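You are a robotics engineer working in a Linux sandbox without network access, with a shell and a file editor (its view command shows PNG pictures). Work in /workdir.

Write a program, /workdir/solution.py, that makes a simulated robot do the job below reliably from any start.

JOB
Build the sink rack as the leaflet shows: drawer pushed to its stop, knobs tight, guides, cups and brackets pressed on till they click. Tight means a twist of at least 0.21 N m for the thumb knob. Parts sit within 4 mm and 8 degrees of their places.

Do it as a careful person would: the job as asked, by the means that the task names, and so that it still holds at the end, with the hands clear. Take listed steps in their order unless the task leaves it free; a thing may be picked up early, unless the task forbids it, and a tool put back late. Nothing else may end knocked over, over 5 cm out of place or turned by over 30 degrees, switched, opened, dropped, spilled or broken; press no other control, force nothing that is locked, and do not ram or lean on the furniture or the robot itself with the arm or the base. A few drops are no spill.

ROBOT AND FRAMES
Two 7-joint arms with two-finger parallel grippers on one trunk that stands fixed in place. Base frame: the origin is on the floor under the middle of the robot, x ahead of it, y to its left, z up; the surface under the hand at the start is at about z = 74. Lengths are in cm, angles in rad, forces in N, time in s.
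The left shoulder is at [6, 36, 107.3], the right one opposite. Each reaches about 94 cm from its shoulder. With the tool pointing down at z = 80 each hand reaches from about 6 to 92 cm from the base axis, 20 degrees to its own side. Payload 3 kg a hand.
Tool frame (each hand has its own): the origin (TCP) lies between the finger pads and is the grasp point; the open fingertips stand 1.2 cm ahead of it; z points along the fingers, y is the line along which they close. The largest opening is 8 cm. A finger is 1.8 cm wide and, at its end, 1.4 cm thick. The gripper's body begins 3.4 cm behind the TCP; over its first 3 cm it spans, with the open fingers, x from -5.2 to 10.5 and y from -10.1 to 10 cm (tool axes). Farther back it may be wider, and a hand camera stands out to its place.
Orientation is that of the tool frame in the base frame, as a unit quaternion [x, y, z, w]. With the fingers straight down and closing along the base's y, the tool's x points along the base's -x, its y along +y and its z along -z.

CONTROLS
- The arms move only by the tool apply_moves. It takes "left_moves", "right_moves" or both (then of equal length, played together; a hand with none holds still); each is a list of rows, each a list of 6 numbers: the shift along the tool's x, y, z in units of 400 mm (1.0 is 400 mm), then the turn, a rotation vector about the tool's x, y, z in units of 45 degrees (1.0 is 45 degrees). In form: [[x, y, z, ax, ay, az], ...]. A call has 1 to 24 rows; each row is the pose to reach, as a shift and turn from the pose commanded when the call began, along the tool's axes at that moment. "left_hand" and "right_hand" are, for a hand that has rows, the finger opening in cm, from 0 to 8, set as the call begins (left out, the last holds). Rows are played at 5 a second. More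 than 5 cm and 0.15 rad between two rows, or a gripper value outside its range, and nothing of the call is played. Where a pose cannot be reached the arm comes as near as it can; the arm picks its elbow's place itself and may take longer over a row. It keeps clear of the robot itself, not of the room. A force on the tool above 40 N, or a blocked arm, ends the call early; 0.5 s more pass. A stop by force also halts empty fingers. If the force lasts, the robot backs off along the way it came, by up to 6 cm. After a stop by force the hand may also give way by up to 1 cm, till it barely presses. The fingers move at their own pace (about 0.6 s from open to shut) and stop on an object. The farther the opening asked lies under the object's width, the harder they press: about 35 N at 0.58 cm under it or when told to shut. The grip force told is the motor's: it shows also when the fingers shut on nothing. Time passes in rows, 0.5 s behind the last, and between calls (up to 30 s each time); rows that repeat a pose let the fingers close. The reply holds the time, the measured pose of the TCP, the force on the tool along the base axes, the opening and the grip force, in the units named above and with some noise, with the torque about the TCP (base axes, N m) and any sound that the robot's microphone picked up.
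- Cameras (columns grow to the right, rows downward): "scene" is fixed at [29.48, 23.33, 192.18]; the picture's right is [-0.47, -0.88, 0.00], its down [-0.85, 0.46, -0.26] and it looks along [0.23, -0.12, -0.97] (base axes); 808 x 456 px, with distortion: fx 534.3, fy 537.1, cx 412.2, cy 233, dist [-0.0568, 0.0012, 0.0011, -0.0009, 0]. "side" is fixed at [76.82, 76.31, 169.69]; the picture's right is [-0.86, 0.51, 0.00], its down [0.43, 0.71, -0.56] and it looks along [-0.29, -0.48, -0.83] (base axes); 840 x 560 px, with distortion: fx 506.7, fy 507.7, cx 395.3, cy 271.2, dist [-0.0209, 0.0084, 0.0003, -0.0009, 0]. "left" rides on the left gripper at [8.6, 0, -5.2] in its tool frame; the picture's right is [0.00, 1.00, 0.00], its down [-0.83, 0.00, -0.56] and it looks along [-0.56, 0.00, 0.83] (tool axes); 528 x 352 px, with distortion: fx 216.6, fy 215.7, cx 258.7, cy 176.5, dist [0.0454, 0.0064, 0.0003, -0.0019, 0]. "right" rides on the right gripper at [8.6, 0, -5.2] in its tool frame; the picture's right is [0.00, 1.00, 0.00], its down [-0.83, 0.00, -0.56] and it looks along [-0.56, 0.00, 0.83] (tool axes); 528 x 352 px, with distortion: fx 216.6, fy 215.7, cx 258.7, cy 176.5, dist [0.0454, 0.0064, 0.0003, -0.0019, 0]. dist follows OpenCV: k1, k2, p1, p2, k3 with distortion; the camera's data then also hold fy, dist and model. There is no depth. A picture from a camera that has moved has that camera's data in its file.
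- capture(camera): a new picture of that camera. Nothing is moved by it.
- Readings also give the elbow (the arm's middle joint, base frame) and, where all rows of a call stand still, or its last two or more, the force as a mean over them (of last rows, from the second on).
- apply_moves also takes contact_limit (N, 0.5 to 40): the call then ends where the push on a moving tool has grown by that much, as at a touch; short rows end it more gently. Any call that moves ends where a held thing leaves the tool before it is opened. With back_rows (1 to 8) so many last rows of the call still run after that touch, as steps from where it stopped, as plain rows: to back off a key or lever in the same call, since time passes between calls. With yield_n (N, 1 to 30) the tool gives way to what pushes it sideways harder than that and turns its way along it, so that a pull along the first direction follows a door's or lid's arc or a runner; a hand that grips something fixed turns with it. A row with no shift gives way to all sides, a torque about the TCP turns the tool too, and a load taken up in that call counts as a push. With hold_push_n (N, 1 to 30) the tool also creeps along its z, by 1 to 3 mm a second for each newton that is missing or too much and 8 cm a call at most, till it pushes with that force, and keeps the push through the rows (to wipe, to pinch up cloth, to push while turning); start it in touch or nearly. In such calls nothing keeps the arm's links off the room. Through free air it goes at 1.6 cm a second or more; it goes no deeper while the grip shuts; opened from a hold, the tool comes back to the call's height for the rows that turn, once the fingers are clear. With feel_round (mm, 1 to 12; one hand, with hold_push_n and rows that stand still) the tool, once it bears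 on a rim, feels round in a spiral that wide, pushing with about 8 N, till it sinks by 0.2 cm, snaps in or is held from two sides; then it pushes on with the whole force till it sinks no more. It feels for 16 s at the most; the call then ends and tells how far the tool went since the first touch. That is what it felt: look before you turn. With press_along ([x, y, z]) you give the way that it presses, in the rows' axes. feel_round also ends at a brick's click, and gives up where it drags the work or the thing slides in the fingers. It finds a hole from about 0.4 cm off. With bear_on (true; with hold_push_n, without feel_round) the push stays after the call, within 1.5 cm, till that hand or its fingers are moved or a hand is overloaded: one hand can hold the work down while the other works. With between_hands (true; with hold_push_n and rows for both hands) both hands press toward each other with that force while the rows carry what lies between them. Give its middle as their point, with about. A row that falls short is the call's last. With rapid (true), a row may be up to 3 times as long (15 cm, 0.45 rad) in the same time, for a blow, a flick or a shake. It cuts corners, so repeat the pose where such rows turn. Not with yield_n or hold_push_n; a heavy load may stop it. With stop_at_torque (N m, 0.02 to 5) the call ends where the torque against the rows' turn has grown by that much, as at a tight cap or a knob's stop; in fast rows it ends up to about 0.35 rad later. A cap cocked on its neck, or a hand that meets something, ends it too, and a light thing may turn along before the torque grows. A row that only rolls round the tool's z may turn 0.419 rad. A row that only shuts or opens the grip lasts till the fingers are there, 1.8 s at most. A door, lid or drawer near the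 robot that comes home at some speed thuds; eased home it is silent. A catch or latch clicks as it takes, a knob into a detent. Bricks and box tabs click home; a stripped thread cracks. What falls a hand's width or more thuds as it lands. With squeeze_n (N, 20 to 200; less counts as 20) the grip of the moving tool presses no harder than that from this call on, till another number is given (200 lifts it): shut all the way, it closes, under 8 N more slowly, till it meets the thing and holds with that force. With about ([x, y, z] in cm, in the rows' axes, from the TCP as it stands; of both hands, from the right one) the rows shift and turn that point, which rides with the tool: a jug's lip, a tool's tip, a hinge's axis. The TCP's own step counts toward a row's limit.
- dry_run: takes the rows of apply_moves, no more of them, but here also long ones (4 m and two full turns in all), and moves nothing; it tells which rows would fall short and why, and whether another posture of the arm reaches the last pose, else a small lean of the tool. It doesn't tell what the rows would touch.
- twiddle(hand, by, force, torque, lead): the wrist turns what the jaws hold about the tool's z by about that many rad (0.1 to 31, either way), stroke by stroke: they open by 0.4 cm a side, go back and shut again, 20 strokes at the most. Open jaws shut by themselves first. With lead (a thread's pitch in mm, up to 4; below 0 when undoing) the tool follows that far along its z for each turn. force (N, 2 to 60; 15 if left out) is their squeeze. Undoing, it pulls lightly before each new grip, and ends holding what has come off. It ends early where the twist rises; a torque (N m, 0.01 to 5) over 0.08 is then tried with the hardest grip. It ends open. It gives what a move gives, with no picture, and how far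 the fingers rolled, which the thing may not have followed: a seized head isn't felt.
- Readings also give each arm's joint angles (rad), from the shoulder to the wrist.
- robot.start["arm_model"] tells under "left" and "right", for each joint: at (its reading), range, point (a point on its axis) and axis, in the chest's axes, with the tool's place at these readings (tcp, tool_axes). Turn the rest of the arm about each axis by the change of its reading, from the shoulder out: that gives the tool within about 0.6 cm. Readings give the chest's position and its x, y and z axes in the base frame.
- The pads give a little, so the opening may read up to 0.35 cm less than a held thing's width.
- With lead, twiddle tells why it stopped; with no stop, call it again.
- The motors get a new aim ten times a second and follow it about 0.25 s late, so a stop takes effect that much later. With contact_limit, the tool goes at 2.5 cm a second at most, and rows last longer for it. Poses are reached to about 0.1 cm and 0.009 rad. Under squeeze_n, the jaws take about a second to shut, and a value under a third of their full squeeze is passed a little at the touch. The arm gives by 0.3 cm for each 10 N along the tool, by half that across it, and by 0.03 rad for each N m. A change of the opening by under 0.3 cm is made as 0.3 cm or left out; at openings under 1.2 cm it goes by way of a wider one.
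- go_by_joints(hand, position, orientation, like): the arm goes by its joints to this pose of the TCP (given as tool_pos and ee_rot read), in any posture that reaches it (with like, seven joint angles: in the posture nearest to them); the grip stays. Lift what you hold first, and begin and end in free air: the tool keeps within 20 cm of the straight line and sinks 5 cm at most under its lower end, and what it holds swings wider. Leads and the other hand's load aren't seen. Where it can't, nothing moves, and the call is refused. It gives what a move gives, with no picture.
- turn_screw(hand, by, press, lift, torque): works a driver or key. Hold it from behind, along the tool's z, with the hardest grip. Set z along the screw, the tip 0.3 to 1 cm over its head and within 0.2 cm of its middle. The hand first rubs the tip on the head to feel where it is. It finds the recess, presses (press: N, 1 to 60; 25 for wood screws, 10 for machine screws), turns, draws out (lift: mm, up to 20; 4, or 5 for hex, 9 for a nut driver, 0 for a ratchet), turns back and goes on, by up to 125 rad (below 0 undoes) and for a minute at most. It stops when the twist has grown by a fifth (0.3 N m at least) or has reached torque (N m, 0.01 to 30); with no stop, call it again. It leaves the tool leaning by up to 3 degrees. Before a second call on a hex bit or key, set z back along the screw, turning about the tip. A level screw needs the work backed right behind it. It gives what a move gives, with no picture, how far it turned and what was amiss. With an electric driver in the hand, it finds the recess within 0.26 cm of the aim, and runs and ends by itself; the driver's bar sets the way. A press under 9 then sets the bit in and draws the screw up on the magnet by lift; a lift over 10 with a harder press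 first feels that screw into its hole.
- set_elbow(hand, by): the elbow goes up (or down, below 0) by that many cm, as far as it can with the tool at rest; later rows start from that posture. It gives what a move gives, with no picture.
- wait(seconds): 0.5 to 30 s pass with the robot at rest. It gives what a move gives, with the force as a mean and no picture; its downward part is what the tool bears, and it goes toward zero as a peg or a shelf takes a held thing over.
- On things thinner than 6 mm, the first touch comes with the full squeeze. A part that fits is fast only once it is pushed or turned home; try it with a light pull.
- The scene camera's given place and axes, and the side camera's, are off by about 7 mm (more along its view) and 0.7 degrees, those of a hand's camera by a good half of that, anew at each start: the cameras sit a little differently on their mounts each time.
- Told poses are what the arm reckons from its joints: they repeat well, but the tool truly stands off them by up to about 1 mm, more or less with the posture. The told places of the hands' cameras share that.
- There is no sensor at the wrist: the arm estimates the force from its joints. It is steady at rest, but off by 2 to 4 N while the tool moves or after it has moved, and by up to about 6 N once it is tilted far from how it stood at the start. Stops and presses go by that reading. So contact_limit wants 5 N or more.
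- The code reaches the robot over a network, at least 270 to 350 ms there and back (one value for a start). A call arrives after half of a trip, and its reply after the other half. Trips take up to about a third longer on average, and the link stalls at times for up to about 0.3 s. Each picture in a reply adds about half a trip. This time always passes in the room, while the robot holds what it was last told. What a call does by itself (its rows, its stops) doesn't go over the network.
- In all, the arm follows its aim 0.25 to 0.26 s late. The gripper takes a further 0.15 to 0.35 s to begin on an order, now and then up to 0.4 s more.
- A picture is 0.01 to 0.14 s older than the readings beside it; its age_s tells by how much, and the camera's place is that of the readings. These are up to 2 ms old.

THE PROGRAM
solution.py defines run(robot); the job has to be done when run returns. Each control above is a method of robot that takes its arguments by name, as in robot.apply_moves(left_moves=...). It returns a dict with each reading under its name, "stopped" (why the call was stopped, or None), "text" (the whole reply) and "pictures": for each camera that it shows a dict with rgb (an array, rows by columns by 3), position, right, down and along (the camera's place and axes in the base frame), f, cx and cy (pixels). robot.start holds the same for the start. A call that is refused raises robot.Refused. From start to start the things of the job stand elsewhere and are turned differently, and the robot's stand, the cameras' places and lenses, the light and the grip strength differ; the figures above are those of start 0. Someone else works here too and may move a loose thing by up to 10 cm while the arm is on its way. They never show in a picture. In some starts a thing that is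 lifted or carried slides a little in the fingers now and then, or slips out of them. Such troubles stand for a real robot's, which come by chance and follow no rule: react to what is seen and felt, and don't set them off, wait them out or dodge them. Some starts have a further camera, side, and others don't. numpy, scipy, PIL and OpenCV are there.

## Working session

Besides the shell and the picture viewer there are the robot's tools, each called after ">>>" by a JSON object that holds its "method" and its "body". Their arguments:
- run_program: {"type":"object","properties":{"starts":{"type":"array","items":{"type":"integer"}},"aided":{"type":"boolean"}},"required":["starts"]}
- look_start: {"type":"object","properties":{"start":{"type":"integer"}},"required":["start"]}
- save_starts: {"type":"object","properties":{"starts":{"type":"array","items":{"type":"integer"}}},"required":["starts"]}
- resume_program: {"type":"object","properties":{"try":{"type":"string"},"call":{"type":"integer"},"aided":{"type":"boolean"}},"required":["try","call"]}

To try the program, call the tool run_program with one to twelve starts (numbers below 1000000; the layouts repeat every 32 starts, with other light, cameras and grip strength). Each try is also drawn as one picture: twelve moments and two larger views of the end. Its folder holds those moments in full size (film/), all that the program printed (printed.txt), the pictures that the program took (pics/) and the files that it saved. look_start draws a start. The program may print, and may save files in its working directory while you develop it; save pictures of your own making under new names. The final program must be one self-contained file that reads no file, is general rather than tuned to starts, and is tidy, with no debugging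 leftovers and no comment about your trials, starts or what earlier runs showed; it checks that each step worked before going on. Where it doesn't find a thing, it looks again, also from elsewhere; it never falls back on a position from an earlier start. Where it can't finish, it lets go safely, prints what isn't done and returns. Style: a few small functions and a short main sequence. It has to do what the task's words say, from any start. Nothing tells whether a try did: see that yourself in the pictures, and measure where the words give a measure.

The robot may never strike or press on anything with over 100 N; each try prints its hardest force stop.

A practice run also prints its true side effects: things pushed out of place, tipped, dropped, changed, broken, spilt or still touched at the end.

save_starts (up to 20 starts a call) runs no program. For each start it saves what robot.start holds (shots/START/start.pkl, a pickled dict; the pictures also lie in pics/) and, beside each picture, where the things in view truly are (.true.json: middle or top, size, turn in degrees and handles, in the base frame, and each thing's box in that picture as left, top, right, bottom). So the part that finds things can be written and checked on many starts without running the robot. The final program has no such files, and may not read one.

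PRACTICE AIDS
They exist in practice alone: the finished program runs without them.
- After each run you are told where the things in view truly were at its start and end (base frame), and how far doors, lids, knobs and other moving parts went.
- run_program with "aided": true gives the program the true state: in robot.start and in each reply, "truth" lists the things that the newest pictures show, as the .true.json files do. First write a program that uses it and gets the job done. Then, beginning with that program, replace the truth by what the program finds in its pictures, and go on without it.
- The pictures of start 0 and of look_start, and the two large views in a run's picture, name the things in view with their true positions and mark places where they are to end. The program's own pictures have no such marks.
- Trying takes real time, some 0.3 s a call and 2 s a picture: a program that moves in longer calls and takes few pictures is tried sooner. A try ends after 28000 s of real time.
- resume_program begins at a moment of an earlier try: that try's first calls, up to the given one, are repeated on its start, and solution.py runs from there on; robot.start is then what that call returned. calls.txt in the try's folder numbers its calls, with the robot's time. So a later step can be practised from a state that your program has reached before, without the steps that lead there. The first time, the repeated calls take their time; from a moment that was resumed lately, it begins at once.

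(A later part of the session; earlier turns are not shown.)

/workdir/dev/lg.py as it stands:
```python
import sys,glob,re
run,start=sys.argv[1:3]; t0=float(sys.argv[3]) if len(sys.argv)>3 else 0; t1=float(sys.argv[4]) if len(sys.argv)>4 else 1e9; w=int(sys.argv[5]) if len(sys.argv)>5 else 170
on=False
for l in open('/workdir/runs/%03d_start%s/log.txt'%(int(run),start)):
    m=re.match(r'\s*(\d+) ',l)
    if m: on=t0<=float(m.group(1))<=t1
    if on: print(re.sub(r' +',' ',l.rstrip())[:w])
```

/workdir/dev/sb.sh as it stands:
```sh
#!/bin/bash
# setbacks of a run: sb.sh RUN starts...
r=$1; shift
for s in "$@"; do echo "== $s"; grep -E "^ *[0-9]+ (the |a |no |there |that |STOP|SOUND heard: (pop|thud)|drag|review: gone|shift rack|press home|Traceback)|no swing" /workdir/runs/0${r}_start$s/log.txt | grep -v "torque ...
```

>>> {"method": "run_program", "body": {"starts": [93,98,86,87,88,89,90,91,94,95,97,112]}}

```text
start 93: the program ran to its end; ended at 2736 s after 972 calls; force stops 0; side effects: none; picture: runs/030_start93/film.png
truly, at the start (base frame, cm): rack base middle [64.1, 12.9, 75.9], turned -73.0 degrees; rack drawer middle [67.7, -14.0, 77.4], turned -90.0 degrees; rack post middle [53.2, 53.0, 81.4], turned -91.0 degrees; rack post middle [53.0, 46.6, 81.4], turned -91.0 degrees; rack post middle [52.9, 40.2, 81.4], turned -91.0 degrees; rack post middle [52.7, 33.8, 81.4], turned -91.0 degrees; rack shelf middle [65.0, 43.1, 76.0], turned -91.0 degrees; rag rod middle [47.2, -18.0, 75.7], turned -90.0 degrees; drawer guide middle [66.9, -38.0, 74.5], turned 81.0 degrees; drawer guide middle [40.9, -20.8, 74.5], turned -89.0 degrees; thumb knob middle [45.7, 42.6, 75.8], turned 113.0 degrees; thumb knob middle [47.9, 51.4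, 75.8], turned -91.0 degrees; thumb knob middle [41.1, 19.4, 75.4], turned -147.0 degrees; thumb knob middle [46.8, 4.3, 75.4], turned -175.0 degrees; brush cup middle [53.4, -8.6, 77.9], turned -90.0 degrees; rail bracket middle [79.2, -34.1, 74.8], turned -104.0 degrees
truly, at the end (base frame, cm): rack base middle [64.3, 12.9, 75.9], turned -73.0 degrees; rack drawer middle [64.5, 13.0, 78.4], turned -73.0 degrees; rack post middle [62.2, 0.8, 82.4], turned 15.0 degrees; rack post middle [72.6, 3.9, 82.4], turned 15.0 degrees; rack post middle [55.8, 21.8, 82.4], turned -75.0 degrees; rack post middle [66.3, 25.0, 82.4], turned -75.0 degrees; rack shelf middle [64.2, 12.9, 89.5], turned -73.0 degrees; rag rod middle [54.8, 10.1, 89.5], turned -73.0 degrees; drawer guide middle [61.6, 21.4, 76.0], turned -73.0 degrees; drawer guide middle [66.8, 4.4, 76.0], turned -72.0 degrees; thumb knob middle [62.2, 0.8, 90.3], turned 166.0 degrees; thumb knob middle [55.8, 21.8, 90.3], turned 162.0 degrees; thumb knob middle [66.3, 25.0, 90.3], turned 172.0 degrees; thumb knob middle [72.6, 3.9, 90.3], turned -139.0 degrees; brush cup middle [74.2, 11.5, 88.3], turned -73.0 degrees; rail bracket middle [54.2, 15.9, 90.1], turned -73.0 degrees
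secure True 6 0
failed [] cpu 261 MB 258

start 98: the program ran to its end; ended at 2894 s after 1114 calls; force stops 0; side effects: none; picture: runs/030_start98/film.png
truly, at the start (base frame, cm): rack base middle [68.9, 5.5, 75.9], turned -85.0 degrees; rack drawer middle [72.7, -19.0, 77.4], turned -90.0 degrees; rack post middle [60.3, 47.6, 81.4], turned -90.0 degrees; rack post middle [60.3, 41.2, 81.4], turned -90.0 degrees; rack post middle [60.3, 34.8, 81.4], turned -90.0 degrees; rack post middle [60.3, 28.4, 81.4], turned -90.0 degrees; rack shelf middle [72.3, 38.0, 76.0], turned -90.0 degrees; rag rod middle [46.7, -14.1, 74.8], turned 87.0 degrees; drawer guide middle [58.6, -44.9, 74.5], turned 46.0 degrees; drawer guide middle [73.3, -44.9, 74.5], turned 110.0 degrees; thumb knob middle [64.8, 60.6, 75.4], turned 79.0 degrees; thumb knob middle [52.3, 46.8, 75.8], turned -177.0 degrees; thumb knob middle [84.2, 29.1, 75.4], turned 148.0 degrees; thumb knob middle [55.2, 8.5, 75.4], turned 144.0 degrees; brush cup middle [58.4, -13.6, 77.9], turned -90.0 degrees; rail bracket middle [44.9, -35.2, 74.8], turned -114.0 degrees
truly, at the end (base frame, cm): rack base middle [71.3, 7.8, 75.9], turned -85.0 degrees; rack drawer middle [71.3, 7.6, 78.4], turned -85.0 degrees; rack post middle [66.6, -3.6, 82.4], turned 2.0 degrees; rack post middle [64.8, 18.3, 82.4], turned -87.0 degrees; rack post middle [75.8, 19.2, 82.4], turned -87.0 degrees; rack post middle [77.5, -2.8, 82.4], turned 93.0 degrees; rack shelf middle [71.2, 7.9, 89.5], turned -85.0 degrees; rag rod middle [61.4, 7.2, 89.5], turned 95.0 degrees; drawer guide middle [70.5, 16.6, 76.0], turned 94.0 degrees; drawer guide middle [71.9, -1.1, 76.0], turned 95.0 degrees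; thumb knob middle [64.8, 18.3, 90.3], turned 148.0 degrees; thumb knob middle [66.6, -3.6, 90.3], turned 112.0 degrees; thumb knob middle [75.8, 19.2, 90.3], turned 116.0 degrees; thumb knob middle [77.5, -2.8, 90.3], turned -160.0 degrees; brush cup middle [80.8, 4.5, 88.3], turned -86.0 degrees; rail bracket middle [62.1, 12.9, 90.1], turned -85.0 degrees
secure True 6 0
failed [] cpu 271 MB 317

start 86: the program ran to its end; ended at 2868 s after 1096 calls; force stops 0; side effects: none; picture: runs/030_start86/film.png
truly, at the start (base frame, cm): rack base middle [63.3, 13.6, 75.9], turned -99.0 degrees; rack drawer middle [67.7, -14.0, 77.4], turned -90.0 degrees; rack post middle [55.3, 52.6, 81.4], turned -90.0 degrees; rack post middle [55.3, 46.2, 81.4], turned -90.0 degrees; rack post middle [55.3, 39.8, 81.4], turned -90.0 degrees; rack post middle [55.3, 33.4, 81.4], turned -90.0 degrees; rack shelf middle [67.3, 43.0, 76.0], turned -90.0 degrees; rag rod middle [42.7, -5.0, 74.7], turned 79.0 degrees; drawer guide middle [61.5, -37.2, 74.5], turned -57.0 degrees; drawer guide middle [76.5, 4.6, 74.5], turned 4.0 degrees; thumb knob middle [56.1, 64.7, 75.4], turned 123.0 degrees; thumb knob middle [59.1, 59.2, 75.4], turned 76.0 degrees; thumb knob middle [41.1, 50.4, 75.4], turned -127.0 degrees; thumb knob middle [43.4, 12.9, 75.4], turned -172.0 degrees; brush cup middle [52.3, -8.4, 77.1], turned -82.0 degrees; rail bracket middle [57.2, -28.7, 75.2], turned 166.0 degrees
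truly, at the end (base frame, cm): rack base middle [63.2, 13.7, 75.9], turned -100.0 degrees; rack drawer middle [63.4, 13.7, 78.4], turned -100.0 degrees; rack post middle [55.8, 3.8, 82.4], turned 168.0 degrees; rack post middle [59.5, 25.5, 82.4], turned -11.0 degrees; rack post middle [66.6, 1.9, 82.4], turned -102.0 degrees; rack post middle [70.4, 23.6, 82.4], turned -101.0 degrees; rack shelf middle [63.1, 13.7, 89.5], turned -99.0 degrees; rag rod middle [53.3, 15.5, 89.5], turned 81.0 degrees; drawer guide middle [64.6, 22.5, 76.0], turned -100.0 degrees; drawer guide middle [61.6, 5.0, 76.0], turned -100.0 degrees; thumb knob middle [70.4, 23.6, 90.3], turned 77.0 degrees; thumb knob middle [55.8, 3.8, 90.3], turned 162.0 degrees; thumb knob middle [59.5, 25.5, 90.3], turned 107.0 degrees; thumb knob middle [66.6, 1.9, 90.3], turned 52.0 degrees; brush cup middle [71.5, 8.1, 88.3], turned -100.0 degrees; rail bracket middle [53.5, 9.4, 90.1], turned -99.0 degrees
secure True 6 0
failed [] cpu 255 MB 317

start 87: the program ran to its end; ended at 5152 s after 2175 calls; force stops 0; side effects: sr rod on the floor; picture: runs/030_start87/film.png
truly, at the start (base frame, cm): rack base middle [67.7, 1.2, 75.9], turned -94.0 degrees; rack drawer middle [72.7, -24.0, 77.4], turned -90.0 degrees; rack post middle [60.3, 42.6, 81.4], turned -90.0 degrees; rack post middle [60.3, 36.2, 81.4], turned -90.0 degrees; rack post middle [60.3, 29.8, 81.4], turned -90.0 degrees; rack post middle [60.3, 23.4, 81.4], turned -90.0 degrees; rack shelf middle [72.3, 33.0, 76.0], turned -90.0 degrees; rag rod middle [74.3, -47.3, 75.2], turned -76.0 degrees; drawer guide middle [83.0, -40.2, 74.5], turned 32.0 degrees; drawer guide middle [55.3, -48.0, 74.5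], turned -51.0 degrees; thumb knob middle [48.0, 3.6, 75.4], turned 150.0 degrees; thumb knob middle [47.9, 50.3, 75.4], turned 144.0 degrees; thumb knob middle [46.5, 36.1, 75.4], turned 139.0 degrees; thumb knob middle [60.7, 16.6, 75.4], turned -51.0 degrees; brush cup middle [58.2, -19.4, 76.8], turned 42.0 degrees; rail bracket middle [46.6, -4.9, 74.8], turned 18.0 degrees
truly, at the end (base frame, cm): rack base middle [67.9, 1.1, 75.9], turned -94.0 degrees; rack drawer middle [68.1, 1.1, 78.4], turned -94.0 degrees; rack post middle [72.5, -10.2, 82.4], turned 84.0 degrees; rack post middle [74.1, 11.7, 82.4], turned -96.0 degrees; rack post middle [63.1, 12.5, 82.4], turned -96.0 degrees; rack post middle [61.5, -9.4, 82.4], turned 174.0 degrees; rack shelf middle [67.9, 1.2, 89.5], turned -94.0 degrees; rag rod middle [56.6, 47.1, 0.8], turned -37.0 degrees; drawer guide middle [67.1, -7.7, 76.0], turned 86.0 degrees; drawer guide middle [68.4, 10.0, 76.0], turned -93.0 degrees; thumb knob middle [74.1, 11.8, 90.3], turned -163.0 degrees; thumb knob middle [72.5, -10.2, 90.3], turned 23.0 degrees; thumb knob middle [61.5, -9.4, 90.3], turned -44.0 degrees; thumb knob middle [63.1, 12.5, 90.3], turned 133.0 degrees; brush cup middle [76.8, -3.6, 88.3], turned -94.0 degrees; rail bracket middle [59.6, 7.6, 90.1], turned -94.0 degrees
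secure True 5 0
failed [13, 16] cpu 703 MB 333

start 88: the program ran to its end; ended at 2925 s after 1067 calls; force stops 0; side effects: none; picture: runs/030_start88/film.png
truly, at the start (base frame, cm): rack base middle [57.9, 14.7, 75.9], turned -89.0 degrees; rack drawer middle [62.7, -14.0, 77.4], turned -90.0 degrees; rack post middle [50.3, 52.6, 81.4], turned -90.0 degrees; rack post middle [50.3, 46.2, 81.4], turned -90.0 degrees; rack post middle [50.3, 39.8, 81.4], turned -90.0 degrees; rack post middle [50.3, 33.4, 81.4], turned -90.0 degrees; rack shelf middle [62.3, 43.0, 76.0], turned -90.0 degrees; rag rod middle [42.2, -18.0, 75.7], turned -90.0 degrees; drawer guide middle [66.1, -38.4, 74.5], turned -174.0 degrees; drawer guide middle [44.0, -39.9, 74.5], turned -82.0 degrees; thumb knob middle [49.0, 63.0, 75.4], turned -121.0 degrees; thumb knob middle [44.2, 58.9, 75.3], turned -43.0 degrees; thumb knob middle [37.1, 13.6, 75.4], turned -108.0 degrees; thumb knob middle [43.7, 17.6, 75.4], turned -118.0 degrees; brush cup middle [44.4, 0.2, 76.4], turned -97.0 degrees; rail bracket middle [74.8, -0.2, 74.8], turned -62.0 degrees
truly, at the end (base frame, cm): rack base middle [58.1, 14.6, 75.9], turned -89.0 degrees; rack drawer middle [58.3, 14.6, 78.4], turned -90.0 degrees; rack post middle [63.4, 25.6, 82.4], turned -1.0 degrees; rack post middle [63.6, 3.6, 82.4], turned -91.0 degrees; rack post middle [52.4, 25.5, 82.4], turned 179.0 degrees; rack post middle [52.6, 3.6, 82.4], turned -1.0 degrees; rack shelf middle [58.0, 14.6, 89.5], turned -89.0 degrees; rag rod middle [48.1, 14.5, 89.5], turned -90.0 degrees; drawer guide middle [57.9, 23.5, 76.0], turned -90.0 degrees; drawer guide middle [58.1, 5.7, 76.0], turned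 -90.0 degrees; thumb knob middle [52.4, 25.5, 90.3], turned 171.0 degrees; thumb knob middle [52.6, 3.6, 90.3], turned -147.0 degrees; thumb knob middle [63.6, 3.6, 90.3], turned -150.0 degrees; thumb knob middle [63.4, 25.6, 90.3], turned -121.0 degrees; brush cup middle [67.2, 18.9, 88.3], turned -89.0 degrees; rail bracket middle [49.3, 20.3, 90.1], turned -89.0 degrees
secure True 6 0
failed [] cpu 229 MB 333

start 89: the program ran to its end; ended at 3783 s after 1437 calls; force stops 0; side effects: none; picture: runs/030_start89/film.png
truly, at the start (base frame, cm): rack base middle [65.5, 16.0, 75.9], turned -89.0 degrees; rack drawer middle [67.7, -9.0, 77.4], turned -90.0 degrees; rack post middle [55.3, 57.6, 81.4], turned -90.0 degrees; rack post middle [55.3, 51.2, 81.4], turned -90.0 degrees; rack post middle [55.3, 44.8, 81.4], turned -90.0 degrees; rack post middle [55.3, 38.4, 81.4], turned -90.0 degrees; rack shelf middle [67.3, 48.0, 76.0], turned -90.0 degrees; rag rod middle [56.5, -29.2, 74.7], turned 172.0 degrees; drawer guide middle [88.9, -29.6, 74.5], turned -46.0 degrees; drawer guide middle [41.8, -19.1, 74.5], turned -5.0 degrees; thumb knob middle [66.4, 67.9, 75.4], turned 100.0 degrees; thumb knob middle [50.2, 44.6, 75.8], turned -11.0 degrees; thumb knob middle [47.5, 59.9, 75.8], turned -48.0 degrees; thumb knob middle [52.9, 28.7, 75.4], turned 148.0 degrees; brush cup middle [54.2, -3.9, 76.8], turned 103.0 degrees; rail bracket middle [46.2, -1.9, 75.6], turned 0.0 degrees
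truly, at the end (base frame, cm): rack base middle [65.7, 16.1, 75.9], turned -89.0 degrees; rack drawer middle [65.8, 16.2, 78.4], turned -89.0 degrees; rack post middle [60.2, 5.0, 82.4], turned 179.0 degrees; rack post middle [59.9, 27.0, 82.4], turned -1.0 degrees; rack post middle [71.2, 5.2, 82.4], turned -1.0 degrees; rack post middle [70.9, 27.2, 82.4], turned -90.0 degrees; rack shelf middle [65.6, 16.0, 89.5], turned -89.0 degrees; rag rod middle [55.7, 15.7, 89.5], turned -89.0 degrees; drawer guide middle [65.7, 7.2, 76.0], turned -89.0 degrees; drawer guide middle [65.4, 25.0, 76.0], turned -89.0 degrees; thumb knob middle [71.2, 5.2, 90.3], turned 144.0 degrees; thumb knob middle [59.9, 27.0, 90.3], turned 86.0 degrees; thumb knob middle [60.2, 5.0, 90.3], turned 122.0 degrees; thumb knob middle [70.9, 27.2, 90.3], turned 13.0 degrees; brush cup middle [74.9, 12.0, 88.3], turned -89.0 degrees; rail bracket middle [56.8, 21.7, 90.1], turned -89.0 degrees
secure True 6 0
failed [] cpu 550 MB 336

start 90: the program ran to its end; ended at 2609 s after 979 calls; force stops 0; side effects: none; picture: runs/030_start90/film.png
truly, at the start (base frame, cm): rack base middle [70.4, -2.1, 75.9], turned -88.0 degrees; rack drawer middle [72.7, -29.0, 77.4], turned -90.0 degrees; rack post middle [60.3, 37.6, 81.4], turned -90.0 degrees; rack post middle [60.3, 31.2, 81.4], turned -90.0 degrees; rack post middle [60.3, 24.8, 81.4], turned -90.0 degrees; rack post middle [60.3, 18.4, 81.4], turned -90.0 degrees; rack shelf middle [72.3, 28.0, 76.0], turned -90.0 degrees; rag rod middle [58.6, -48.1, 75.4], turned -55.0 degrees; drawer guide middle [48.8, -34.6, 75.6], turned 61.0 degrees; drawer guide middle [79.8, -50.6, 74.5], turned 111.0 degrees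; thumb knob middle [65.7, 49.9, 75.4], turned 151.0 degrees; thumb knob middle [46.1, 30.4, 75.4], turned 164.0 degrees; thumb knob middle [52.1, 30.2, 75.8], turned -154.0 degrees; thumb knob middle [53.2, 8.0, 75.4], turned 19.0 degrees; brush cup middle [58.5, -24.4, 76.8], turned 176.0 degrees; rail bracket middle [69.8, -17.9, 75.4], turned 90.0 degrees
truly, at the end (base frame, cm): rack base middle [70.5, -2.3, 75.9], turned -88.0 degrees; rack drawer middle [70.7, -2.3, 78.4], turned -88.0 degrees; rack post middle [75.6, 8.9, 82.4], turned -89.0 degrees; rack post middle [64.6, 8.5, 82.4], turned -90.0 degrees; rack post middle [65.3, -13.4, 82.4], turned -90.0 degrees; rack post middle [76.3, -13.1, 82.4], turned 90.0 degrees; rack shelf middle [70.4, -2.3, 89.5], turned -88.0 degrees; rag rod middle [60.5, -2.6, 89.5], turned -88.0 degrees; drawer guide middle [70.1, 6.6, 76.0], turned -88.0 degrees; drawer guide middle [70.7, -11.2, 76.0], turned -88.0 degrees; thumb knob middle [76.3, -13.1, 90.3], turned 169.0 degrees; thumb knob middle [75.6, 8.9, 90.3], turned -34.0 degrees; thumb knob middle [65.3, -13.4, 90.3], turned -38.0 degrees; thumb knob middle [64.6, 8.5, 90.3], turned -1.0 degrees; brush cup middle [79.8, -6.1, 88.3], turned -88.0 degrees; rail bracket middle [61.9, -8.4, 90.1], turned -89.0 degrees
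secure True 6 0
failed [] cpu 251 MB 332

start 91: the program ran to its end; ended at 2682 s after 970 calls; force stops 0; side effects: none; picture: runs/030_start91/film.png
truly, at the start (base frame, cm): rack base middle [61.1, 16.2, 75.9], turned -92.0 degrees; rack drawer middle [62.7, -9.0, 77.4], turned -90.0 degrees; rack post middle [50.3, 57.6, 81.4], turned -90.0 degrees; rack post middle [50.3, 51.2, 81.4], turned -90.0 degrees; rack post middle [50.3, 44.8, 81.4], turned -90.0 degrees; rack post middle [50.3, 38.4, 81.4], turned -90.0 degrees; rack shelf middle [62.3, 48.0, 76.0], turned -90.0 degrees; rag rod middle [42.2, -13.0, 75.7], turned -90.0 degrees; drawer guide middle [83.3, -25.9, 74.5], turned -79.0 degrees; drawer guide middle [53.4, -26.3, 75.7], turned 47.0 degrees; thumb knob middle [36.5, 52.6, 75.4], turned 8.0 degrees; thumb knob middle [40.8, 45.2, 75.9], turned -33.0 degrees; thumb knob middle [43.1, 65.8, 75.3], turned -28.0 degrees; thumb knob middle [48.0, 27.0, 75.4], turned -101.0 degrees; brush cup middle [48.4, -3.6, 77.9], turned -90.0 degrees; rail bracket middle [43.9, -32.5, 74.8], turned -39.0 degrees
truly, at the end (base frame, cm): rack base middle [61.1, 16.1, 75.9], turned -92.0 degrees; rack drawer middle [61.2, 16.1, 78.4], turned -92.0 degrees; rack post middle [66.0, 4.9, 82.4], turned -4.0 degrees; rack post middle [66.9, 26.9, 82.4], turned -3.0 degrees; rack post middle [55.9, 27.3, 82.4], turned -4.0 degrees; rack post middle [55.1, 5.4, 82.4], turned 176.0 degrees; rack shelf middle [61.0, 16.1, 89.5], turned -92.0 degrees; rag rod middle [51.1, 16.6, 89.5], turned -92.0 degrees; drawer guide middle [60.6, 7.2, 76.0], turned 88.0 degrees; drawer guide middle [61.3, 25.0, 76.0], turned -92.0 degrees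; thumb knob middle [55.1, 5.4, 90.3], turned 147.0 degrees; thumb knob middle [55.9, 27.3, 90.3], turned -74.0 degrees; thumb knob middle [66.0, 4.9, 90.3], turned -158.0 degrees; thumb knob middle [66.9, 26.9, 90.3], turned -19.0 degrees; brush cup middle [70.4, 19.9, 88.3], turned -92.0 degrees; rail bracket middle [52.1, 10.6, 90.1], turned -92.0 degrees
secure True 6 0
failed [] cpu 269 MB 256

start 94: the program ran to its end; ended at 2953 s after 1121 calls; force stops 0; side effects: none; picture: runs/030_start94/film.png
truly, at the start (base frame, cm): rack base middle [59.5, -2.8, 75.9], turned -91.0 degrees; rack drawer middle [62.7, -29.0, 77.4], turned -90.0 degrees; rack post middle [50.3, 37.6, 81.4], turned -90.0 degrees; rack post middle [50.3, 31.2, 81.4], turned -90.0 degrees; rack post middle [50.3, 24.8, 81.4], turned -90.0 degrees; rack post middle [50.3, 18.4, 81.4], turned -90.0 degrees; rack shelf middle [62.3, 28.0, 76.0], turned -90.0 degrees; rag rod middle [36.8, -34.2, 74.7], turned 82.0 degrees; drawer guide middle [76.2, -36.3, 74.5], turned 9.0 degrees; drawer guide middle [45.8, -22.8, 74.9], turned 81.0 degrees; thumb knob middle [36.8, 36.8, 75.4], turned -163.0 degrees; thumb knob middle [47.4, 50.1, 75.4], turned -154.0 degrees; thumb knob middle [45.2, 36.7, 75.8], turned -33.0 degrees; thumb knob middle [42.8, -2.4, 75.4], turned -127.0 degrees; brush cup middle [39.4, -15.5, 76.4], turned -164.0 degrees; rail bracket middle [54.6, -54.7, 74.8], turned -46.0 degrees
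truly, at the end (base frame, cm): rack base middle [59.6, -2.8, 75.9], turned -91.0 degrees; rack drawer middle [59.8, -2.9, 78.4], turned -91.0 degrees; rack post middle [53.8, -13.8, 82.4], turned 177.0 degrees; rack post middle [54.1, 8.2, 82.4], turned 178.0 degrees; rack post middle [64.8, -13.9, 82.4], turned -93.0 degrees; rack post middle [65.2, 8.1, 82.4], turned 87.0 degrees; rack shelf middle [59.5, -2.9, 89.5], turned -91.0 degrees; rag rod middle [49.7, -2.7, 89.5], turned 89.0 degrees; drawer guide middle [59.6, 6.1, 76.0], turned 88.0 degrees; drawer guide middle [59.3, -11.7, 76.0], turned -91.0 degrees; thumb knob middle [53.8, -13.8, 90.3], turned 125.0 degrees; thumb knob middle [65.2, 8.1, 90.3], turned 23.0 degrees; thumb knob middle [64.8, -13.9, 90.3], turned 134.0 degrees; thumb knob middle [54.1, 8.2, 90.3], turned 141.0 degrees; brush cup middle [68.8, 1.2, 88.3], turned -91.0 degrees; rail bracket middle [50.7, -8.6, 90.1], turned -91.0 degrees
secure True 7 1
failed [] cpu 263 MB 355

start 95: the program ran to its end; ended at 3076 s after 1099 calls; force stops 0; side effects: none; picture: runs/030_start95/film.png
truly, at the start (base frame, cm): rack base middle [62.6, 1.8, 75.9], turned -93.0 degrees; rack drawer middle [64.5, -23.3, 77.4], turned 92.0 degrees; rack post middle [54.4, 41.6, 81.4], turned -94.0 degrees; rack post middle [53.9, 35.2, 81.4], turned -94.0 degrees; rack post middle [53.4, 28.8, 81.4], turned -94.0 degrees; rack post middle [52.9, 22.4, 81.4], turned -94.0 degrees; rack shelf middle [65.6, 31.1, 76.0], turned -94.0 degrees; rag rod middle [46.1, -17.1, 75.6], turned -80.0 degrees; drawer guide middle [76.2, -38.0, 75.7], turned 41.0 degrees; drawer guide middle [41.8, -30.6, 74.5], turned -174.0 degrees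; thumb knob middle [48.6, 51.0, 75.4], turned 102.0 degrees; thumb knob middle [45.9, 36.0, 75.8], turned 5.0 degrees; thumb knob middle [46.9, 29.3, 76.3], turned -94.0 degrees; thumb knob middle [43.6, 6.7, 75.4], turned 178.0 degrees; brush cup middle [78.4, 6.4, 76.4], turned -63.0 degrees; rail bracket middle [79.4, -1.5, 74.8], turned 170.0 degrees
truly, at the end (base frame, cm): rack base middle [62.4, 1.7, 75.9], turned -93.0 degrees; rack drawer middle [62.6, 1.7, 78.4], turned -93.0 degrees; rack post middle [67.1, -9.5, 82.4], turned -93.0 degrees; rack post middle [57.4, 13.0, 82.4], turned 85.0 degrees; rack post middle [68.4, 12.4, 82.4], turned -95.0 degrees; rack post middle [56.2, -9.0, 82.4], turned -95.0 degrees; rack shelf middle [62.3, 1.7, 89.5], turned -93.0 degrees; rag rod middle [52.5, 2.3, 89.5], turned 87.0 degrees; drawer guide middle [62.8, 10.6, 76.0], turned 87.0 degrees; drawer guide middle [61.8, -7.2, 76.0], turned -93.0 degrees; thumb knob middle [67.1, -9.5, 90.3], turned -175.0 degrees; thumb knob middle [56.2, -9.0, 90.3], turned -96.0 degrees; thumb knob middle [68.4, 12.4, 90.3], turned -46.0 degrees; thumb knob middle [57.4, 13.0, 90.3], turned 55.0 degrees; brush cup middle [71.3, -3.0, 88.3], turned -93.0 degrees; rail bracket middle [53.9, 7.9, 90.1], turned -93.0 degrees
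secure True 6 0
failed [] cpu 323 MB 317

start 97: the program ran to its end; ended at 4814 s after 2087 calls; force stops 3, the hardest at 40 N; side effects: sr knob0 on the floor; sr knob1 on the floor; picture: runs/030_start97/film.png
truly, at the start (base frame, cm): rack base middle [55.1, 2.7, 75.9], turned -95.0 degrees; rack drawer middle [57.7, -24.0, 77.4], turned -90.0 degrees; rack post middle [45.3, 42.6, 81.4], turned -90.0 degrees; rack post middle [45.3, 36.2, 81.4], turned -90.0 degrees; rack post middle [45.3, 29.8, 81.4], turned -90.0 degrees; rack post middle [45.3, 23.4, 81.4], turned -90.0 degrees; rack shelf middle [57.3, 33.0, 76.0], turned -90.0 degrees; rag rod middle [44.6, -36.0, 75.4], turned -88.0 degrees; drawer guide middle [70.0, -32.7, 74.5], turned -35.0 degrees; drawer guide middle [70.9, -23.0, 74.5], turned 157.0 degrees; thumb knob middle [31.5, 30.9, 75.4], turned 179.0 degrees; thumb knob middle [41.6, 55.9, 75.4], turned 79.0 degrees; thumb knob middle [42.2, 41.9, 75.8], turned -30.0 degrees; thumb knob middle [36.4, 4.2, 75.4], turned -33.0 degrees; brush cup middle [38.8, -9.7, 76.4], turned 150.0 degrees; rail bracket middle [51.6, -43.4, 74.8], turned 147.0 degrees
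truly, at the end (base frame, cm): rack base middle [55.2, 2.6, 75.9], turned -95.0 degrees; rack drawer middle [55.4, 2.6, 78.4], turned -95.0 degrees; rack post middle [59.6, -8.8, 82.4], turned 173.0 degrees; rack post middle [50.6, 14.1, 82.4], turned -95.0 degrees; rack post middle [48.6, -7.8, 82.4], turned -95.0 degrees; rack post middle [61.6, 13.1, 82.4], turned 83.0 degrees; rack shelf middle [55.2, 2.7, 89.5], turned -95.0 degrees; rag rod middle [44.6, -36.0, 75.4], turned -88.0 degrees; drawer guide middle [55.9, 11.5, 76.0], turned 85.0 degrees; drawer guide middle [54.3, -6.2, 76.0], turned -95.0 degrees; thumb knob middle [-68.2, 84.5, 1.4], turned -84.0 degrees; thumb knob middle [-7.6, 115.4, 1.4], turned -125.0 degrees; thumb knob middle [59.6, -8.8, 90.3], turned 150.0 degrees; thumb knob middle [61.6, 13.1, 90.3], turned -8.0 degrees; brush cup middle [38.8, -9.7, 76.4], turned 150.0 degrees; rail bracket middle [51.6, -43.4, 74.8], turned 147.0 degrees
secure True 2 0
failed [10, 'time'] cpu 884 MB 372

start 112: the program ran to its end; ended at 3100 s after 1138 calls; force stops 0; side effects: none; picture: runs/030_start112/film.png
truly, at the start (base frame, cm): rack base middle [76.2, 10.7, 75.9], turned -95.0 degrees; rack drawer middle [77.7, -14.0, 77.4], turned -90.0 degrees; rack post middle [66.6, 52.7, 81.4], turned -87.0 degrees; rack post middle [66.9, 46.3, 81.4], turned -87.0 degrees; rack post middle [67.2, 39.9, 81.4], turned -87.0 degrees; rack post middle [67.5, 33.5, 81.4], turned -87.0 degrees; rack shelf middle [79.0, 43.6, 76.0], turned -87.0 degrees; rag rod middle [52.3, -27.9, 74.7], turned -97.0 degrees; drawer guide middle [91.2, -20.4, 74.5], turned -24.0 degrees; drawer guide middle [89.3, -9.0, 74.5],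 turned -1.0 degrees; thumb knob middle [60.8, 48.5, 75.8], turned 17.0 degrees; thumb knob middle [61.5, 64.6, 75.4], turned 138.0 degrees; thumb knob middle [50.2, 43.9, 75.1], turned 122.0 degrees; thumb knob middle [55.0, 18.0, 75.4], turned -99.0 degrees; brush cup middle [63.4, -8.6, 77.9], turned -90.0 degrees; rail bracket middle [64.5, -37.1, 74.8], turned -117.0 degrees
truly, at the end (base frame, cm): rack base middle [70.6, 12.4, 75.9], turned -96.0 degrees; rack drawer middle [70.7, 12.3, 78.4], turned -95.0 degrees; rack post middle [66.2, 23.9, 82.4], turned -8.0 degrees; rack post middle [74.9, 0.9, 82.4], turned -97.0 degrees; rack post middle [77.1, 22.8, 82.4], turned -97.0 degrees; rack post middle [64.0, 2.0, 82.4], turned 83.0 degrees; rack shelf middle [70.5, 12.3, 89.5], turned -95.0 degrees; rag rod middle [60.7, 13.2, 89.5], turned -95.0 degrees; drawer guide middle [71.4, 21.3, 76.0], turned 84.0 degrees; drawer guide middle [69.6, 3.5, 76.0], turned -95.0 degrees; thumb knob middle [66.2, 23.9, 90.3], turned -35.0 degrees; thumb knob middle [74.9, 0.9, 90.3], turned 19.0 degrees; thumb knob middle [64.0, 2.0, 90.3], turned -180.0 degrees; thumb knob middle [77.1, 22.8, 90.3], turned -15.0 degrees; brush cup middle [79.3, 7.3, 88.3], turned -95.0 degrees; rail bracket middle [61.3, 7.4, 90.1], turned -96.0 degrees
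secure True 6 0
failed [] cpu 298 MB 260
```

```bash
cd /workdir/dev && bash sb.sh 30 87 97 89 95 94 98 86 112 2>&1 | cut -c1-200 | head -150
```

```text
== 87
 603 drag guide [ 83. -40.2 74.5] [ 1.7 -1. 0. ] [ 0.3 -0.16 -0.94]
2273 the bracket has left the right hand
2503 there is no way to take the bracket
2552 there is no way to take the bracket
2597 there is no way to take the bracket
2640 there is no way to take the bracket
2830 there is no way to take the bracket
2900 there is no way to take the bracket
2942 there is no way to take the bracket
2985 there is no way to take the bracket
3150 there is no way to take the bracket
3204 there is no way to take the bracket
3241 there is no way to take the bracket
3413 the cup has left the left hand
3474 drag cup [ 87.9 -34.8 76.4] [-1.4 -1.4 0. ] [ 0.32 0.12 -0.94]
3657 the rod does not sit right
3735 the rod has left the left hand
3878 a rod is nowhere to be seen
4008 a rod is nowhere to be seen
4270 a rod is nowhere to be seen
4369 a rod is nowhere to be seen
4510 a rod is nowhere to be seen
4635 a rod is nowhere to be seen
4880 a rod is nowhere to be seen
5004 a rod is nowhere to be seen
5143 a rod is nowhere to be seen
== 97
 400 drag guide [ 70. -32.7 74.5] [-0. -6. 0.] [ 0. -0. -1.]
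 570 drag guide [ 70.9 -23. 74.5] [ -0. -17. 0.] [-0. -0. -1.]
 596 STOP 231 stopped in row 7 (right hand): the force on the tool passed its limit at 40 N (the readings are from after
1064 the post is not where it was
1139 SOUND heard: thud
1142 SOUND heard: thud, thud, thud, thud
1153 SOUND heard: thud
1171 SOUND heard: thud
1197 review: gone knob [41.6 55.9 75.4]
1197 review: gone knob [42.2 41.9 75.7]
1223 SOUND heard: thud, thud
1248 SOUND heard: thud
1505 a post is nowhere to be seen
1642 review: gone shelf [57.3 33. 76. ]
1642 review: gone knob [31.4 30.9 75.4]
1698 drag post [49. 47.7 75.2] [-1.9 -0.5 0. ] [ 0. 0. -1.]
1722 drag post [48.4 47.6 75.2] [-1.4 1.4 0. ] [-0. 0. -1.]
1738 STOP 729 stopped in row 9 (left hand): the force on the tool passed its limit at 40 N (the readings are from after 
1746 there is no way to take the post
1781 drag post [48.4 47.6 75.2] [-1.9 -0.5 0. ] [-0. -0. -1.]
1867 the left hand did not get hold of the post
2062 drag post [48.2 47.6 75.2] [1.7 1. 0. ] [-0.22 0.26 -0.94]
3011 a knob is nowhere to be seen
3153 a knob is nowhere to be seen
3261 a knob is nowhere to be seen
3430 STOP 1384 stopped in row 10 (left hand): the arm was blocked (arm near the other arm); the commanded pose is now th
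3430 the left arm was stopped: stopped in row 10 (left hand): the arm was blocked (arm near the other arm); the commande
3437 no swing right [-1.3 -0.8 0.7 2.4 0.5 1.4 -1. ]
3440 the right arm finds no way
3442 no swing right [-1.3 -0.8 0.8 2.3 0.5 1.5 -1.2]
3442 the right arm finds no way
3442 the rack is not to be seen where it stood
3558 review: gone knob [ 29.5 -24.3 75.8]
3558 review: gone knob [29. 18.5 76.2]
3683 a knob is nowhere to be seen
3832 a knob is nowhere to be seen
4059 a knob is nowhere to be seen
4203 a knob is nowhere to be seen
4459 a knob is nowhere to be seen
4611 the right arm finds no way
4619 the right arm finds no way
4621 the right arm finds no way
4632 the right arm finds no way
4634 the right arm finds no way
4636 the right arm finds no way
4639 the right arm finds no way
4641 the right arm finds no way
4666 a knob is nowhere to be seen
4792 a knob is nowhere to be seen
== 89
 373 drag cup [54.1 -3.8 76.8] [-1.7 1. 0. ] [ 0. 0. -1.]
 490 drag cup [53. -3.2 76.9] [-2. 0. 0.] [-0. 0. -1.]
 658 the guide has left the left hand
1884 the post has left the left hand
2049 the right arm finds no way
== 95
 447 the guide has left the right hand
2908 the rod has left the right hand
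== 94
 526 drag guide [ 45.8 -22.9 74.9] [-1.9 -0.5 0. ] [ 0. 0. -1.]
 692 SOUND heard: pop
 694 press home guide right 0.0 [-0. -0. 3.2]
1153 the knob has left the left hand
2850 the rod has left the left hand
== 98
 486 the guide has left the right hand
2434 shift rack shelf [2.8 2.8 0. ]
== 86
 341 drag cup [52.3 -8.4 77.3] [-1. 1.7 0. ] [ 0. 0. -1.]
 594 drag guide [76.6 4.7 74.5] [-1.9 0.5 0. ] [ 0. -0. -1.]
== 112
 376 drag guide [ 91.2 -20.4 74.5] [-0. -4. 0.] [ 0.57 0.07 -0.82]
 669 drag guide [89.4 -9. 74.5] [-1. -1.7 0. ] [ 0.57 -0.01 -0.82]
 859 shift rack base [-5.8 1.6 0. ]
1080 the post is not where it was
1209 the shelf has left the left hand
1213 STOP 536 stopped in row 1 (left hand): the held thing left the tool; the commanded pose is now the measured one
1213 the left arm was stopped: stopped in row 1 (left hand): the held thing left the tool; the commanded pose is now the
```

```bash
cd /workdir/dev && python lg.py 30 97 980 1260 220; cat sh.py
```

```text
 994 front 0.75
 994 shift [0.01 0.65]
1000 clasp right 1.6 1.54 33.8 [-0.8 -2.2 2.4] -0.03
1003 held right 1 1.54 [0.55 0.51] [-0.05 0.03 -0.02 -0.28 0.72 0.19]
1003 options right 0.0 6.3 20
1008 held right 1 1.54 [0.53 0.49] [-0.04 0.04 -0.02 -0.14 0.25 0.12]
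1008 rack 1 0.51 [ 0.05 -0.04 -0.01 -0.01 0. -0.65]
1012 rack 2 0.55 [-0.02 -0.01 -0.03 -0. -0. -0.05]
1018 height [0.04 0.05 0.04]
1022 press 12 {} stops so far: 1, the hardest at 40 N
1022 height [0.1 0.1 0.03]
1030 rack 2 0.53 [-0.03 0.05 -0.01 -0.02 -0.02 0.11]
1030 check post 1.0 2 [ 0.09 -0.01 0.03 0.13 -0.08 -0.21] 0.09 0.3
1033 CHECKPOINT 6 456
1048 inspect post [ 33.7 -17.9 78.7] 2 0.29 [15.9 84.2]
1064 inspect post [ 33.7 -17.9 78.7] 2 0.33 [ 12.6 164.3]
1064 the post is not where it was
1080 find rack 3 1.41 [0.05 0.45]
1080 rack 3 0.4 [-0.03 0.04 -0. -0.01 0.07 0.1 ]
1103 gather post 0.38 [53.5 5.2 76.4]
1139 SOUND heard: thud
1142 SOUND heard: thud, thud, thud, thud
1153 SOUND heard: thud
1171 SOUND heard: thud
1197 review: gone knob [41.6 55.9 75.4]
1197 review: gone knob [42.2 41.9 75.7]
1197 review: tray 1.57 [0. 0.4]
1197 review: tray 0.82 [0.1 0.2]
1197 gather post 0.91 [45.2 29.8 81.5]
1197 gather knob 1.02 [43.9 56.4 75.8]
1197 gather knob 0.43 [43.1 43.5 76.7]
1223 SOUND heard: thud, thud
1228 inspect post [45.2 29.8 81.5] 2 0.09 [ 1.7 18.9]
1238 inspect post [45.2 29.8 81.5] 2 0 True
1238 gather post 0.89 [45.2 29.8 81.5]
1248 SOUND heard: thud
1256 inspect post [45.2 29.8 81.5] 2 0.21 [13.6 66.4]
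from off import *
import sys
a=sys.argv[1:]; show(int(a[0]),int(a[1]),float(a[2]),float(a[3]),int(a[4]) if len(a)>4 else 3,float(a[5]) if len(a)>5 else 1.0,model=len(a)<7)
```

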